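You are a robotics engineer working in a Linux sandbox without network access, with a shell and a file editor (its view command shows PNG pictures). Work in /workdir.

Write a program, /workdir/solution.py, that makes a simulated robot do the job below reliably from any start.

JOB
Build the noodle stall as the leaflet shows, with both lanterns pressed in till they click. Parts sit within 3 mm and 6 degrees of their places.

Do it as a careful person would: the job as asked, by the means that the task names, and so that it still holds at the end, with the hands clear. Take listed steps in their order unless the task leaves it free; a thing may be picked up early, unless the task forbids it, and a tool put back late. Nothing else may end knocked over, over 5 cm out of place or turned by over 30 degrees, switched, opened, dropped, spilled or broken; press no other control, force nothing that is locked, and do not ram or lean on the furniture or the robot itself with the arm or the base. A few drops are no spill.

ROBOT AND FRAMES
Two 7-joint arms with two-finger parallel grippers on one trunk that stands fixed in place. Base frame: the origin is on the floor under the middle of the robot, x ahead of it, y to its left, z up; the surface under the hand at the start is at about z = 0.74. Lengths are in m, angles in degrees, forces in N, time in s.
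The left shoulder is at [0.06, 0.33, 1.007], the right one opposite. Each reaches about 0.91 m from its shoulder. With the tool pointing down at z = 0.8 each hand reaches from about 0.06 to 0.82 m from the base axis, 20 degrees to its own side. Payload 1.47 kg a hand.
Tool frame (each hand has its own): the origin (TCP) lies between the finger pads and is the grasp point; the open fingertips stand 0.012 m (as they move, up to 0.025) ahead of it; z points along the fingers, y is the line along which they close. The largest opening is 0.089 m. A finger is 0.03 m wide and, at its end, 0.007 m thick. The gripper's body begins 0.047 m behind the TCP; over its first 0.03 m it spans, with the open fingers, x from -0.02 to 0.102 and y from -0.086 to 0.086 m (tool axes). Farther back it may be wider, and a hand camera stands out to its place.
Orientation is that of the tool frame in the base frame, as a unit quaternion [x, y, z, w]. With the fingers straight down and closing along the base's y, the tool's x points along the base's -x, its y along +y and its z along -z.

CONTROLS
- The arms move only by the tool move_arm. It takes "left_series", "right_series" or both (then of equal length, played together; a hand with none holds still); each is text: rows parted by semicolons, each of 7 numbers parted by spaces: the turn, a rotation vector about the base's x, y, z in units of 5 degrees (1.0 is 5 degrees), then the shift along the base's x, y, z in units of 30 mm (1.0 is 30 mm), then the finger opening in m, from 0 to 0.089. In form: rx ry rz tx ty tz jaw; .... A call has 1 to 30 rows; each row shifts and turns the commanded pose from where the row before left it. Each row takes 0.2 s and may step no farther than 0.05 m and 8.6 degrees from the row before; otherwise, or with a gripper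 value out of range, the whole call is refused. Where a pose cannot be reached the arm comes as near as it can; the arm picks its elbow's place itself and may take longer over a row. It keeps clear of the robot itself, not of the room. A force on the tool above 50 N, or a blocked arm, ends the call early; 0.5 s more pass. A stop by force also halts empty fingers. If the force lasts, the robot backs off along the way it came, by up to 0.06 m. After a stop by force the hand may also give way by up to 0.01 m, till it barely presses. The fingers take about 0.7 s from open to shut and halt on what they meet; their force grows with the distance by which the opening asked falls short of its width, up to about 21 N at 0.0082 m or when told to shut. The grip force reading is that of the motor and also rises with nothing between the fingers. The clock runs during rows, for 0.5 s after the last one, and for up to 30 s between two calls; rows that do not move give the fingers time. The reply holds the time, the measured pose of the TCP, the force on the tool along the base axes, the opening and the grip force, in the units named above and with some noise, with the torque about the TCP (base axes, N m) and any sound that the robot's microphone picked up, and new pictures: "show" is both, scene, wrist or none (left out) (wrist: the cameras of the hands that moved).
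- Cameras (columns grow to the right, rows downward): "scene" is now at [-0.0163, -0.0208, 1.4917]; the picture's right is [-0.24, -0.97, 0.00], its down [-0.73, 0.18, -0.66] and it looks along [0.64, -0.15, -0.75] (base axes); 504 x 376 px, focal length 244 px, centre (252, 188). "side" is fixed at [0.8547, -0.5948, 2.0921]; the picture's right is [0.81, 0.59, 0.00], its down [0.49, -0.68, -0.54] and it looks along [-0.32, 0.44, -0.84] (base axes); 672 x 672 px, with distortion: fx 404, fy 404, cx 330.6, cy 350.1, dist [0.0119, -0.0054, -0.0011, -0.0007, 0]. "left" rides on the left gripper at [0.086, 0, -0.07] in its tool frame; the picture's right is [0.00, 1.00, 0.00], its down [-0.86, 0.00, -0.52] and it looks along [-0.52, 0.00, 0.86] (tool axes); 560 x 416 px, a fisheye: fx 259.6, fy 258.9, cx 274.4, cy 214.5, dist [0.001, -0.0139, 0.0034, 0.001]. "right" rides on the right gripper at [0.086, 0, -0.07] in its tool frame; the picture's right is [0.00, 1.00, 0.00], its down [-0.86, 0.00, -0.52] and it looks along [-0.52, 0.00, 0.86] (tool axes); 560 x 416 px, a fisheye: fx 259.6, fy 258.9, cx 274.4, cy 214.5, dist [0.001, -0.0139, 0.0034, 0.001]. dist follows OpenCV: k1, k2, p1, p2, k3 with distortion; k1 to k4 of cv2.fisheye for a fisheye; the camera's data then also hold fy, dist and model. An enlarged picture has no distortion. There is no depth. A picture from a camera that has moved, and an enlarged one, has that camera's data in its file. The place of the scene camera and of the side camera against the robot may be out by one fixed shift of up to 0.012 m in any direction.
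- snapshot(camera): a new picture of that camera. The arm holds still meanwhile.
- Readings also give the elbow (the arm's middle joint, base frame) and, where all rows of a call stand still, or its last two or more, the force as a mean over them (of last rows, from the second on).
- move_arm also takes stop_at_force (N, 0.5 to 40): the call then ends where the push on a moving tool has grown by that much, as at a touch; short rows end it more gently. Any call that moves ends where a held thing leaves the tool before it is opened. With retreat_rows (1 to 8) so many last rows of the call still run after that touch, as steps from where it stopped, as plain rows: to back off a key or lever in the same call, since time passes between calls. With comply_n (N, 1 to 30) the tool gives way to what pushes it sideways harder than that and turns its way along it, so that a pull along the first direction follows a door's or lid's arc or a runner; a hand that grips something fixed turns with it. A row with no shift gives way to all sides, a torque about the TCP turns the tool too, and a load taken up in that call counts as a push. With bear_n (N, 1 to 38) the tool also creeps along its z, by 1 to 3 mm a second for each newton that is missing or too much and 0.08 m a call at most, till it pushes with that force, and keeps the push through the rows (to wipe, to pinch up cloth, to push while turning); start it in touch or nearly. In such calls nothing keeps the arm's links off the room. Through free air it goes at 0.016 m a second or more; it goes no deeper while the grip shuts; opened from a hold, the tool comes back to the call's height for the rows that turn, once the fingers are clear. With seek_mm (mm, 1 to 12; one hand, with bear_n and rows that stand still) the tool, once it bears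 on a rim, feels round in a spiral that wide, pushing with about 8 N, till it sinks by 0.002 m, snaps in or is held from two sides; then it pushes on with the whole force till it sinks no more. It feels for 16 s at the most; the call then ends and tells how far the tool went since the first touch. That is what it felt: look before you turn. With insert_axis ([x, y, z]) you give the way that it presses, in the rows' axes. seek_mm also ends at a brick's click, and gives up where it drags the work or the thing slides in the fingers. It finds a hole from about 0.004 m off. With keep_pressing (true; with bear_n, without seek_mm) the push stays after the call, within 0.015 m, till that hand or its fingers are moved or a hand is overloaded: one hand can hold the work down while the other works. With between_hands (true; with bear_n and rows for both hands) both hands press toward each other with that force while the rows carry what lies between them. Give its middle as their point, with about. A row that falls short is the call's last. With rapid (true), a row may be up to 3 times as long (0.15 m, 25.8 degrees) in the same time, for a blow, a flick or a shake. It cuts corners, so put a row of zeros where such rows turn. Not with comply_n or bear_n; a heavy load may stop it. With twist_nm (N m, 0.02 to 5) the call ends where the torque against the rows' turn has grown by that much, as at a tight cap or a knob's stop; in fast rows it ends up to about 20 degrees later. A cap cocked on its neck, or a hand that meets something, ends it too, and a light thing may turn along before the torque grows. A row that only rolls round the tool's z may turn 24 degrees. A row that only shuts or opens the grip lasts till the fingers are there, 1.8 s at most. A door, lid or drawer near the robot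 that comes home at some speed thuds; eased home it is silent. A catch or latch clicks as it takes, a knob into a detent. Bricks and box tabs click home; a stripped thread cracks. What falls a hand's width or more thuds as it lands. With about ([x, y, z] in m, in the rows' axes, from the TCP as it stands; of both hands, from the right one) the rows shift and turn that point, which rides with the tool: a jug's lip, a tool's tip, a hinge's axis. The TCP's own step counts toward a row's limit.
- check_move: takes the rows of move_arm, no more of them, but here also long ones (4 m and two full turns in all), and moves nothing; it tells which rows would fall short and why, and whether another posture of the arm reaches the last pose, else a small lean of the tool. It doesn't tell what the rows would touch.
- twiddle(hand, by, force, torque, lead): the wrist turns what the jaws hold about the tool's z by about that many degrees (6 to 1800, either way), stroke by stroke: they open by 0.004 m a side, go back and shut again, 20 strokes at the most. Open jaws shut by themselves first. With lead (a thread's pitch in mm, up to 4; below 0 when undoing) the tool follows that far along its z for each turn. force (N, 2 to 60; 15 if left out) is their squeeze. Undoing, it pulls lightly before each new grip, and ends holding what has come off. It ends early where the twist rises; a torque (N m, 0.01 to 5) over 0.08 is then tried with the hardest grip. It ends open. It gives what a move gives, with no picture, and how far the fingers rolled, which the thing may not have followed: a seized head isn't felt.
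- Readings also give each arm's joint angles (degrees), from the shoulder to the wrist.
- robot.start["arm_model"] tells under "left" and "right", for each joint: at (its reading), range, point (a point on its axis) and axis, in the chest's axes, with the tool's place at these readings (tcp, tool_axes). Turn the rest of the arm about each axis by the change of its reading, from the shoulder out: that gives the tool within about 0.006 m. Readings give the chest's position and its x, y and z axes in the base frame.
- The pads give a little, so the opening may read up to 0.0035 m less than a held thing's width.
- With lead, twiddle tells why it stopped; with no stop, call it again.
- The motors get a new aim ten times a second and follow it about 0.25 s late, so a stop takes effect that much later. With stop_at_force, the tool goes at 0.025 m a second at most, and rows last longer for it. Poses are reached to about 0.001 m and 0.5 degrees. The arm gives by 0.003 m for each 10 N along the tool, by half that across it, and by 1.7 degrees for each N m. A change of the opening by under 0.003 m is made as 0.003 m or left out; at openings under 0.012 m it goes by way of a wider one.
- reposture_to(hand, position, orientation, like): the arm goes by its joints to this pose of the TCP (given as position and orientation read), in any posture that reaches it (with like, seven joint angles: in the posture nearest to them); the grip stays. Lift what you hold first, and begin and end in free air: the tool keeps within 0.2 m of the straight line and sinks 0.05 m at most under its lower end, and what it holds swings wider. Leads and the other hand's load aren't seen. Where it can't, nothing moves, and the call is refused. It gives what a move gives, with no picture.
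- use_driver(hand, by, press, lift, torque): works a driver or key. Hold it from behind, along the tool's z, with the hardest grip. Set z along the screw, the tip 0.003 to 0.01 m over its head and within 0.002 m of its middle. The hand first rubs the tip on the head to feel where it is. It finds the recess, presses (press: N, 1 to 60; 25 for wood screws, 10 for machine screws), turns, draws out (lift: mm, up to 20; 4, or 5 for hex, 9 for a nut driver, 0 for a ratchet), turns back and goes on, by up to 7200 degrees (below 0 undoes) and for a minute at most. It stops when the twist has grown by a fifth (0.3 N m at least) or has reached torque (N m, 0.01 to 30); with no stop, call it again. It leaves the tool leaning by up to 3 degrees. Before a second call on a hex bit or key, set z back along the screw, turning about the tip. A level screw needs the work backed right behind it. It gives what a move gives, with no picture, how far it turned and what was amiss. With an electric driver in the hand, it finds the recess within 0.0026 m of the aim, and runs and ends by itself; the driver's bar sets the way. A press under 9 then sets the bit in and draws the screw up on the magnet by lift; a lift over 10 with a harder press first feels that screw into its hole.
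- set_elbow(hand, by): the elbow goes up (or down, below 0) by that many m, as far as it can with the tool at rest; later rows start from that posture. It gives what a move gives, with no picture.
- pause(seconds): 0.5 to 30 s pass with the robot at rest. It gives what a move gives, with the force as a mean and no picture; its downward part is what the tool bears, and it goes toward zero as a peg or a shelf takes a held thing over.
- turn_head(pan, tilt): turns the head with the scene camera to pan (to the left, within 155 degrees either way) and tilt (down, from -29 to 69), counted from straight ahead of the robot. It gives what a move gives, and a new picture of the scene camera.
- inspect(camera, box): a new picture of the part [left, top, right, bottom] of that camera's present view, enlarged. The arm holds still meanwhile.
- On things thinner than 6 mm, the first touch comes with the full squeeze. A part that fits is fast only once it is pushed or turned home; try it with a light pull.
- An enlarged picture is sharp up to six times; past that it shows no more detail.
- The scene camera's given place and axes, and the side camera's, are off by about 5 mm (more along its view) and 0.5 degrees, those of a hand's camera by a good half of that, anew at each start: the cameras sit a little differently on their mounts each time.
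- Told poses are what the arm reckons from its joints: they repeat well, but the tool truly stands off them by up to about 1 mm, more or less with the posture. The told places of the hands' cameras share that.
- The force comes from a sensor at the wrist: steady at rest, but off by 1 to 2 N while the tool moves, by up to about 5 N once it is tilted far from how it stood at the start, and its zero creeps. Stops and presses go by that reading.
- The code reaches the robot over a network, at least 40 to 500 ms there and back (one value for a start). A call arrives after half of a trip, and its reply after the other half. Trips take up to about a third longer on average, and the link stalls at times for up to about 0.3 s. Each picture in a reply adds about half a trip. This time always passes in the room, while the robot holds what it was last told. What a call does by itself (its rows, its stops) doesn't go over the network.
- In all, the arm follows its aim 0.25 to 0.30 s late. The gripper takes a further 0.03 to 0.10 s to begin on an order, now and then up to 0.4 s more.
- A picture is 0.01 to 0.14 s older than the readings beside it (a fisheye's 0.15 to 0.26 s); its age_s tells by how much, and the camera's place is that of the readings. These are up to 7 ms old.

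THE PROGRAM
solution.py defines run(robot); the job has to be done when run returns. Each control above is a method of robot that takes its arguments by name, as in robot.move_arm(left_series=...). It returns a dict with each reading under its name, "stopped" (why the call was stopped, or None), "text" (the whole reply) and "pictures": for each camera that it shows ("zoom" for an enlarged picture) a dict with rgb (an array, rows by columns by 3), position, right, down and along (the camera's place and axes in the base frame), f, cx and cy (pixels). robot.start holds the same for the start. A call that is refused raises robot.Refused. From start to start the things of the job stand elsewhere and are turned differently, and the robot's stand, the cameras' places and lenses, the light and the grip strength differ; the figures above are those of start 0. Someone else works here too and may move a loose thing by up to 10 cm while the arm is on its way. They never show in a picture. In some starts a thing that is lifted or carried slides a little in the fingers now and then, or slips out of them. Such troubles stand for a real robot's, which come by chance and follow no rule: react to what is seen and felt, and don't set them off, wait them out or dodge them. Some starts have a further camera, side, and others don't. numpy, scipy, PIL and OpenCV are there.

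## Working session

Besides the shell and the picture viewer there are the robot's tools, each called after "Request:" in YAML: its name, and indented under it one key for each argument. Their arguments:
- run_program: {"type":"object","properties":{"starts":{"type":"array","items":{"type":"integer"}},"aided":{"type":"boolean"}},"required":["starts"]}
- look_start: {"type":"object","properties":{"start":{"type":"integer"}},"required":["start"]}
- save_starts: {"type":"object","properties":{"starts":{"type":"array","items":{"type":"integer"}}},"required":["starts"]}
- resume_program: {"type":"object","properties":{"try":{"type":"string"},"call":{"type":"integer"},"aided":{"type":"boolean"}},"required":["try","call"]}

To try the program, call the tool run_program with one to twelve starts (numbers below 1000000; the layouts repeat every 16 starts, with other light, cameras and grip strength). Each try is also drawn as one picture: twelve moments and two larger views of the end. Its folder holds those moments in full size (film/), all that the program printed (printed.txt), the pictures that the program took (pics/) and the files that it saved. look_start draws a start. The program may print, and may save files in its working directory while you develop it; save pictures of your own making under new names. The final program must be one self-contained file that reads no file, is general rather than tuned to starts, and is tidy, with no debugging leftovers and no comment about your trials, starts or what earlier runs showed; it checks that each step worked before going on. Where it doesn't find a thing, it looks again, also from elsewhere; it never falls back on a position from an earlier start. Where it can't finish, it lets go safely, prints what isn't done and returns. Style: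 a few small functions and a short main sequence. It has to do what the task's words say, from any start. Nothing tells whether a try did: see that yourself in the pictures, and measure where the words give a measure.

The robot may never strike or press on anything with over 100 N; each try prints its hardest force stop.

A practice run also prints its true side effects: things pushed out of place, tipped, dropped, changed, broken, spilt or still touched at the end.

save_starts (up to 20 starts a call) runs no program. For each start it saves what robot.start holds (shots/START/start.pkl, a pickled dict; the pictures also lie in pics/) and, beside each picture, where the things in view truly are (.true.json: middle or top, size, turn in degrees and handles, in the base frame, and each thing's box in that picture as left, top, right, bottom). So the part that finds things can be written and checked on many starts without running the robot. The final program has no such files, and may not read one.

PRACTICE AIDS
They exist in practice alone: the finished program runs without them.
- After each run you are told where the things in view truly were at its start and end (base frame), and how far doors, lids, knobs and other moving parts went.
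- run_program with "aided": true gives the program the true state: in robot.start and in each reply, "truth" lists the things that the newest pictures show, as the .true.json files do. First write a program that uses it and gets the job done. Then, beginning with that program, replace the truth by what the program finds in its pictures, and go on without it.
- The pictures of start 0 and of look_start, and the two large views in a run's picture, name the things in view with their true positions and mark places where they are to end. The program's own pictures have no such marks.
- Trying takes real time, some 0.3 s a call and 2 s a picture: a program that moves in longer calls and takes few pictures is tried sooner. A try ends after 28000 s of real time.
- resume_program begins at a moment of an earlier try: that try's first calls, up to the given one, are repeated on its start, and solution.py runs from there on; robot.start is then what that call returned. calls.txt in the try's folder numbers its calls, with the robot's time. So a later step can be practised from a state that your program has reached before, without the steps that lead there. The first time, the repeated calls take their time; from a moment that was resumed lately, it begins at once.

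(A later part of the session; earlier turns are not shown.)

```bash
cd /workdir; wc -l src/*.py; cat src/a_geometry.py src/b_kit.py
```

```text
  187 src/a_geometry.py
  176 src/b_kit.py
  284 src/c_vision.py
  247 src/d_arm.py
  305 src/e_plan.py
  217 src/f_bench.py
  316 src/g_job.py
 1732 total
"""Build the noodle stall in the leaflet's order.

Every part has a model made of convex solids. Parts are found by their colours, measured by
fitting the model's edges to the hand cameras' pictures, and put in with guarded moves.
Lengths are in mm, angles in degrees, and poses are 4 x 4 matrices.
"""
from collections import namedtuple
from contextlib import suppress
from functools import cached_property, lru_cache
from itertools import cycle, product

import cv2
import numpy as np
from numpy.linalg import inv, norm
from scipy.spatial import ConvexHull
from scipy.spatial.transform import Rotation

X, Y, Z = np.eye(3)


class Trouble(Exception):
    """A step did not work."""


class DeadEnd(Exception):
    """Trying again will not help."""


# ---------------------------------------------------------------- poses and solids

def first(entry):
    return entry[0]


def dot(a, b):
    return np.einsum("...i,...i", a, b)


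def unit(v):
    return v / np.sqrt(dot(v, v) + 1e-30)[..., None]


def pose(at=(0, 0, 0), turn=(0, 0, 0)):
    """Pose from a position and a rotation vector; stacks of them give a stack of poses."""
    at, turn = np.broadcast_arrays(np.asarray(at, float), np.asarray(turn, float))
    T = np.zeros(at.shape[:-1] + (4, 4))
    turns = Rotation.from_rotvec(turn.reshape(-1, 3).copy(), degrees=True)
    T[..., :3, :3] = turns.as_matrix().reshape(at.shape + (3,))
    T[..., :3, 3], T[..., 3, 3] = at, 1
    return T


def spins(angles):
    return pose(turn=np.multiply.outer(angles, Z))


def rotvec(T):
    return Rotation.from_matrix(T[..., :3, :3]).as_rotvec(degrees=True)


def angle(a, b):
    return np.degrees(np.arctan2(norm(np.cross(a, b), axis=-1), dot(a, b)))


def swing(a, b):
    """Rotation vector of the shortest turn from direction a to direction b."""
    return unit(np.cross(a, b) + 1e-7 * np.cross(a, X + 2 * Y)) * angle(a, b)[..., None]


def carry(T, points):
    moved = np.atleast_2d(points) @ np.swapaxes(T[..., :3, :3], -1, -2) + T[..., None, :3, 3]
    return moved[..., 0, :] if np.ndim(points) == 1 else moved


def raised(T, height):
    return pose(np.multiply.outer(height, Z)) @ T


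def along_edges(edges, step):
    """Evenly spaced points on the edges, and the edges' directions there."""
    ways = edges[:, 1] - edges[:, 0]
    ends = np.cumsum(norm(ways, axis=1))
    marks = np.arange(step / 2, ends[-1] if len(ends) else 0, step)
    i = np.searchsorted(ends, marks)
    return edges[i, 1] - unit(ways[i]) * (ends[i] - marks)[:, None], unit(ways[i])


class Solid:
    """A convex solid lofted through rings. An edge is two ends and two face normals."""

    def __init__(self, colour, *rings):
        v = np.array(rings, float)
        w = np.roll(v, -1, 1)
        sides = unit(np.cross((w - v)[:-1] + (w - v)[1:], np.diff(v + w, axis=0)))
        caps = unit(np.cross(v, w).sum(1))[:, None].repeat(v.shape[1], 1)
        faces = np.concatenate([-caps[:1], sides, caps[-1:]])
        around = np.stack([v, w, faces[:-1], faces[1:]], 2)
        lengthwise = np.stack([v[:-1], v[1:], sides, np.roll(sides, 1, 1)], 2)
        self.colour, self.corners = colour, v.reshape(-1, 3)
        self.edges = np.concatenate([around, lengthwise]).reshape(-1, 4, 3)
        self.hull = ConvexHull(self.corners)
        self.planes = np.unique(self.hull.equations.round(5), axis=0)
        self.centre = self.corners.mean(0)
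        self.radius = norm(self.corners - self.centre, axis=1).max()

    def depth(self, points):
        """How far inside the solid each point lies."""
        return -(points @ self.planes[:, :3].T + self.planes[:, 3]).max(-1)

    def hides(self, points, eye):
        outside = points @ self.planes[:, :3].T + self.planes[:, 3] + 0.3
        slope = (eye - points) @ self.planes[:, :3].T
        crossing = -outside / np.where(slope == 0, 1e-9, slope)
        return np.where(slope < 0, crossing, 0).max(1) < np.where(slope >= 0, crossing, 1).min(1)

    def mesh(self, step):
        """Points all over the surface, about this far apart."""
        points = []
        for triangle in self.corners[self.hull.simplices]:
            count = int(2 * np.ptp(triangle, axis=0).max() / step) + 1
            a, b = np.array([ab for ab in product(range(count + 1), repeat=2) if sum(ab) <= count]).T / count
            points.append(np.c_[a, b, 1 - a - b] @ triangle)
        points = np.concatenate(points)
        return points[np.unique((points / step).round(), axis=0, return_index=True)[1]]

    def skin(self, area):
        """Points strewn over the surface, one for each such area, and their normals."""
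        rng = np.random.default_rng(0)
        triangles = self.corners[self.hull.simplices]
        sizes = norm(np.cross(*(triangles[:, 1:] - triangles[:, :1]).swapaxes(0, 1)), axis=1) / 2
        i = np.searchsorted(np.cumsum(sizes), np.arange(area / 2, sizes.sum(), area))
        weights = rng.dirichlet(np.ones(3), len(i))
        return (triangles[i] * weights[..., None]).sum(1), self.hull.equations[i, :3]


class Shape:
    """Solids, with the outlines of holes and prints (marks) on their faces, and the prints' colour (ink)."""

    def __init__(self, *solids, marks=(), ink=None):
        facing = [0 * m + 0.9 * unit(np.cross(m, np.roll(m, -1, 0)).sum(0)) for m in marks]
        rims = [np.stack([m, np.roll(m, -1, 0), normal, normal], 1) for m, normal in zip(marks, facing)]
        self.solids = solids
        self.edges = np.concatenate([s.edges for s in solids] + rims)
        self.corners = np.concatenate([s.corners for s in solids])
        area = sum(s.hull.area for s in solids) / 300
        skins = [s.skin(area) for s in solids]
        self.skin, self.normals = (np.concatenate(column) for column in zip(*skins))
        self.colours = np.repeat([s.colour for s in solids], [len(p) for p, _ in skins])
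        for mark in marks if ink else ():
            self.colours[((self.skin > mark.min(0) - 0.5) & (self.skin < mark.max(0) + 0.5)).all(1)] = ink

    @cached_property
    def outline(self):
        """Points on the corners, edges and faces, close enough together that no part can pass between them."""
        sharp = self.edges[dot(self.edges[:, 2], self.edges[:, 3]) < 0.85]
        points = np.concatenate([self.corners, along_edges(sharp, 5)[0], *(s.mesh(s.radius ** 0.5) for s in self.solids)])
        return points[np.max([s.depth(points) for s in self.solids], 0) < 0.5]

    def contains(self, points, margin=0):
        return any((s.depth(points) > -margin).any() for s in self.solids)


def circle(radius, z, x=0, y=0):
    a = np.radians(np.arange(0, 360, 15))
    return np.c_[np.cos(a), np.sin(a), 0 * a] * radius + (x, y, z)


def oblong(dx, dy, z, x=0, y=0):
    return np.array([(-1, -1, 0), (1, -1, 0), (1, 1, 0), (-1, 1, 0)]) * (dx / 2, dy / 2, 0) + (x, y, z)


def box(colour, dx, dy, bottom, top, x=0, y=0):
    return Solid(colour, oblong(dx, dy, bottom, x, y), oblong(dx, dy, top, x, y))


def lathe(colour, *profile, x=0, y=0):
    return Solid(colour, *(circle(radius, z, x, y) for radius, z in profile))


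def sheet(colour, thickness, *outline):
    """A flat piece standing across x, from its outline in (y, z)."""
    return Solid(colour, *([(x, y, z) for y, z in outline] for x in (-thickness / 2, thickness / 2)))


def beam(colour, length, *outline):
    """A piece lying along y, from its outline in (x, z)."""
    return Solid(colour, *([(x, y, z) for x, z in outline] for y in (length / 2, -length / 2)))


# ---------------------------------------------------------------- the kit

WOOD, BROWN, BLUE, RED, TEAL, BLACK, WHITE, MAT, PALE, CARD, KNOWN = range(11)
MAT_TOP, TABLE_TOP = -18, -27
PAIR = (-1, 1)


class Kind:
    """A sort of part. It stands on its origin and is gripped across its x axis at its hub.

    colour    what it is searched by
    bites     how far the fingertips may pass the hub, best first
    shifts    how far along y from the hub it may be gripped
    asides    how far from the middle of the pads the hub may lie
    sink      how far it goes down from meeting the stall until it is seated
    turns     the turns about z that leave it the same
    downs     its directions that can point down when it lies about, the steadiest first
    tips      directions that may point down when it is let go, for it to tip over from there
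    bearer    the sort of part that it rests on, if that is not the base
    holds     other places (y, z) and directions across which it can be gripped to move it aside or hand it over
    twin      whether only the bevels at its foot tell it from itself upside down
    lead      how far it is tilted about x as it goes in
    play      how far to the side of its seat it may seem to be when it is in
    """

    def __init__(self, name, shape, colour, hub=0, width=0, bites=(), shifts=(0,), asides=(0,), sink=12,
                 turns=(0, 180), downs=(-Z, X), tips=(), bearer=None, holds=(), twin=False, lead=0, play=4):
        self.name, self.shape, self.colour, self.hub, self.width = name, shape, colour, hub * Z, width
        self.bites, self.shifts, self.asides, self.holds = bites, shifts, asides, holds
        self.sink, self.bearer, self.twin, self.lead, self.play = sink, bearer, twin, lead, play
        self.middle = hub * Z if len(turns) > 2 else shape.skin.mean(0)
        self.turns, self.round = spins(turns), len(turns) > 2
        self.rests = [self.stand(self.face(down)) for down in downs]
        self.leans = [self.stand(carry(pose(turn=tilt * Y), -Z)) for tilt in (-70, -45, -20, 20, 45, 70)]
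        self.stages = [(T, T) for T in self.rests[:2]] + [(self.stand(down), self.rests[0]) for down in tips]

    def face(self, down):
        """The normal of the side on which it comes to rest when that direction is turned down."""
        planes = ConvexHull(self.shape.corners).equations
        clearance = -(planes[:, :3] @ self.shape.skin.mean(0) + planes[:, 3])
        return planes[np.argmax(planes[:, :3] @ down / clearance), :3]

    def stand(self, down):
        """Its pose on a level floor at z = 0, with that direction down and its middle over the origin."""
        T = pose(turn=swing(down, -Z)) @ pose(-self.middle)
        return raised(T, -carry(T, self.shape.corners)[:, 2].min())


def card(colour, length, height, prints, ink):
    """A piece of card with prints, outlined as (z, y), on its front (-x) and upside down on its back."""
    y, faces = length / 2, [pose(-2 * X, -90 * Y), pose((2, 0, height), 90 * Y)]
    return Shape(sheet(colour, 4, (2 - y, 0), (y - 2, 0), (y, 2), (y, height), (-y, height), (-y, 2)),
                 marks=[carry(face, outline) for outline in prints for face in faces], ink=ink)


def rails(x, y, length, gap):
    return [box(WOOD, 6, length, MAT_TOP, MAT_TOP + 12.5, x + side * (gap + 6) / 2, y) for side in PAIR]


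def bushing(x, y, radius):
    return lathe(WOOD, (radius, MAT_TOP), (radius, MAT_TOP + 12), x=x, y=y)


ANY = range(0, 360, 15)
STOOL = Kind("stool", Shape(lathe(WOOD, (4, 0), (5, 1), (5, 32)),
                            lathe(BLUE, (12, 32), (12, 40.4), (10.6, 42))),
             BLUE, 36.5, 24, (8, 5, 3), asides=(0, -7, 7), turns=ANY, downs=(X, Z, -Z), tips=[X + Z / 2],
             holds=[(0, 22, X), (0, 14, X), (0, 5, X)])
LANTERN = Kind("lantern", Shape(lathe(WOOD, (2, 0), (3, 1.2), (3, 12)), lathe(BLACK, (5.5, 12), (5.5, 16)),
                                lathe(BLACK, (3.25, 16), (3.25, 46)), lathe(BLACK, (6, 78), (6, 81)),
                                lathe(RED, (6, 46), (9.9, 49.1), (10.5, 50.2), (11.95, 56), (11.95, 68),
                                      (10.5, 73.8), (9.9, 74.9), (6, 78))),
               RED, 62, 24, (10, 7, 4), asides=(0, -7, 7), turns=ANY, downs=(X,), holds=[(0, 30, X)])
POST = Kind("post", Shape(lathe(WOOD, (4.5, 0), (6, 1.5), (6, 124)), lathe(WOOD, (3.5, 124), (3.5, 134), (1.9, 136))),
            WOOD, 110, 12, (22, 10, 4), asides=(0, -7, 7, -11, 11), turns=ANY, downs=(X,), holds=[(0, 62, X), (0, 20, X)])
BLOCK = Kind("counter block", Shape(Solid(BROWN, oblong(19, 129, 0), oblong(22, 132, 1.5), oblong(22, 132, 52))),
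             BROWN, 42, 22, (12, 6), (0, -15, 15), holds=list(product((-58, 58), [26], (X, Z))), twin=True)
PLANK = Kind("counter plank", Shape(box(WOOD, 36, 188, 0, 7),
                                    marks=[circle(11.5, 7), circle(6.75, 7, y=80), circle(6.75, 7, y=-80)]),
             WOOD, 3.5, 36, (7.5, 4.5), (0, -20, 20), sink=84, downs=(-Z,), bearer=POST)
POT = Kind("pot", Shape(lathe(BLACK, (10, 0), (11, 1), (11, 22)), lathe(WOOD, (12, 22), (12, 24), (3, 27)),
                        lathe(WOOD, (3, 27), (3, 31))),
           (WOOD, BLACK), 22, 24, (10, 6, 3), asides=(0, -7, 7), sink=7, turns=ANY, bearer=PLANK)
GABLE = Kind("gable beam", Shape(sheet(BROWN, 14, (-54, 16), (54, 16), (54, 27.7), (0, 50.4), (-54, 27.7)),
                                 box(BROWN, 14, 112.4, 0, 16),
                                 *(box(BROWN, 14, 7.7, 0, 6, y=side * 60.05) for side in PAIR),
                                 *(box(BROWN, 14, 5.1, 0, 16, y=side * 66.45) for side in PAIR)),
             BROWN, 34, 14, (12, 6), (0, -12, 12), bearer=POST, holds=[(-44, 16, Z), (44, 16, Z)])
CURTAIN = Kind("curtain", Shape(box(WOOD, 5.8, 186.5, 30, 42), box(BLACK, 2, 139, 0, 30)),
               WOOD, 36, 6, (9, 5), (0, -15, 15), sink=10, turns=(0,), downs=(X, -X), bearer=GABLE,
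               holds=[(-88, 36, Z), (88, 36, Z)])
ROOF = Kind("roof", Shape(beam(TEAL, 200, (-72, 3.6), (-72, 0), (0, 30.2), (0, 33.8)),
                          beam(TEAL, 200, (0, 33.8), (0, 30.2), (72, 0), (72, 3.6)),
                          box(BROWN, 14, 200, 30.6, 49.3), marks=[oblong(4.5, 85.2, 49.3)]),
            TEAL, 42, 14, (8, 5, 2), (0, -20, 20), sink=18, turns=(0,), downs=(-Z,), bearer=GABLE, play=2.5)
MENU = Kind("menu wall", card(CARD, 136, 108, [oblong(37.3, 12.8, 0, 78.4, 17.73 * (i - 2.5)) for i in range(6)], PALE),
            (WOOD, PALE), 98, 4, (15, 8), (0, -15, 15), turns=(0,), downs=(X,), twin=True, lead=1.2,
            holds=[(51 * a, 54 + 37 * b, unit(Y - a * b * Z)) for a in PAIR for b in PAIR])
WINDOW = Kind("window wall", card(CARD, 64, 78, [oblong(13.5, 14.8, 0, z, y) for z in (33.7, 48.7, 63.7)
                                                 for y in (-15.9, 0, 15.9)], PALE),
              (WOOD, PALE, WHITE), 68, 4, (15, 8), (0, -22, 22), downs=(X,), twin=True, lead=2.4,
              holds=[(0, 10, Y), (0, 30, Y), (-22, 39, Z), (22, 39, Z)])
SIGN = Kind("sign", card(PALE, 84, 42, [circle(1, 0) * (6, 7.7, 0) + (24, -26.7, 0)], RED),
            (PALE, WHITE, BLACK), 32, 4, (12, 6), (0, -18, 18), sink=9, turns=(0,), downs=(X,), bearer=ROOF,
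            holds=[(-34, 21, Z), (34, 21, Z), (0, 10, Y)], twin=True, lead=2)

# The base and the bench round it, measured from the middle of the four post holes.
PLATE = box(WOOD, 170, 200, MAT_TOP, 0, x=-20)
BASE = Kind("base", Shape(PLATE, marks=[
    *(circle(6.2, 0, x, y) for x in (-48, 48) for y in (-80, 80)),
    *(circle(5.2, 0, -87, y) for y in (-46, 0, 46)), *(circle(3.15, 0, -87, y) for y in (-86, 86)),
    *(oblong(65.1, 4.4, 0, 5, y) for y in (-80, 80)), oblong(4.4, 137.1, 0, 48), oblong(23.2, 133.2, 0, -48)]),
    WOOD, turns=(0,), downs=(-Z,))
BENCH = Kind("bench", Shape(
    box(MAT, 327, 836, TABLE_TOP, MAT_TOP, x=-75.5),
    *(box(WOOD, 48, 8, MAT_TOP, -8, -210, y) for y in (-40, 50)),
    *rails(-163, -270, 111, 3), *rails(-115, 300, 110, 4.5), *rails(-211, 300, 68, 4.5),
    *rails(-163, 250, 50, 4.5), *rails(-163, 350, 50, 4.5),
    *(bushing(55, y, 12) for y in (-165, -225, -285, -345)), *(bushing(-5, y, 11) for y in (-165, -225, -285)),
    bushing(-5, -345, 9), bushing(-65, -345, 9),
    box(BLUE, 280, 270, TABLE_TOP, 80, 245, -490), box(WHITE, 1200, 100, TABLE_TOP, 2000, 0, -675)), MAT)
BASE_ON_MAT = Kind("base", Shape(PLATE, *(box(MAT, 170, 40, TABLE_TOP, MAT_TOP, -20, y) for y in (-125, 125))),
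                   WOOD, turns=(0,), downs=(-Z,))
LEAFLET = Kind("leaflet", Shape(beam(WHITE, 420, (0, 0), (130, 0), (125.5, 269))), WHITE, turns=(0,), downs=(-Z,))

# What is packed: in a rack (x, y, z) or loose (None).
PACKED = [(ROOF, None), (BLOCK, None), *[(GABLE, None)] * 2, *[(LANTERN, None)] * 2, *[(STOOL, None)] * 3,
          (POT, None), (PLANK, (-210, 5, -8)), (CURTAIN, (-163, -270, MAT_TOP)), (MENU, (-115, 300, MAT_TOP)),
          (SIGN, (-211, 300, MAT_TOP)), *((WINDOW, (-163, y, MAT_TOP)) for y in (250, 350)),
          *((POST, (55, y, MAT_TOP)) for y in (-165, -225, -285, -345))]

# The leaflet's steps: what goes where on the base.
STEPS = [(BLOCK, pose((-48, 0, -12))), *((STOOL, pose((-87, y, -12))) for y in (0, 46, -46)),
         (MENU, pose((48, 0, -12))), *((WINDOW, pose((5, y, -12), 90 * Z)) for y in (-80, 80)),
         *((POST, pose((x, y, -12))) for x in (48, -48) for y in (80, -80)),
         (PLANK, pose((-48, 0, 40))),
         (POT, pose((-48, 0, 40))), *((LANTERN, pose((-87, y, -12))) for y in (86, -86)),
         *((GABLE, pose((0, y, 112), 90 * Z)) for y in (80, -80)),
         (CURTAIN, pose((-60, 0, 88))), (ROOF, pose((0, 0, 133))), (SIGN, pose((0, 0, 173.3)))]


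class Thing:
    """A part, or anything else that is in the way, and where it is (None: not known)."""

    def __init__(self, kind, T=None):
        self.kind, self.shape, self.T, self.goal, self.lost = kind, kind.shape, T, None, False
        self.origin, self.failed_takes, self.failed_puts = None, [], []

    @property
    def hub(self):
        return carry(self.T, self.kind.hub)

    @property
    def corners(self):
        return carry(self.T, self.shape.corners)

    def overturned(self):
        return self.T @ pose(self.shape.corners[:, 2].max() * Z, 180 * Y)

    def aligned(self, goal):
        """Of the poses that are as good as the goal, the one nearest to the present pose."""
        choices = goal @ (spins(np.arange(0, 360, 0.25)) if self.kind.round else self.kind.turns)
        return choices[np.argmin(norm(rotvec(inv(choices) @ self.T), axis=1))]

    def error(self, goal):
        """How far its middle is from that pose, and by how much it is turned from it."""
        offset = inv(self.aligned(goal)) @ self.T
        middle = (self.shape.corners.min(0) + self.shape.corners.max(0)) / 2
        return carry(offset, middle) - middle, norm(rotvec(offset))

    def sits(self, seat):
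        """Whether it is down in that seat, as far as pictures can tell."""
        shift, turn = self.error(seat)
        return norm(shift[:2]) < self.kind.play and abs(shift[2]) < 2.8 and turn < 5
```

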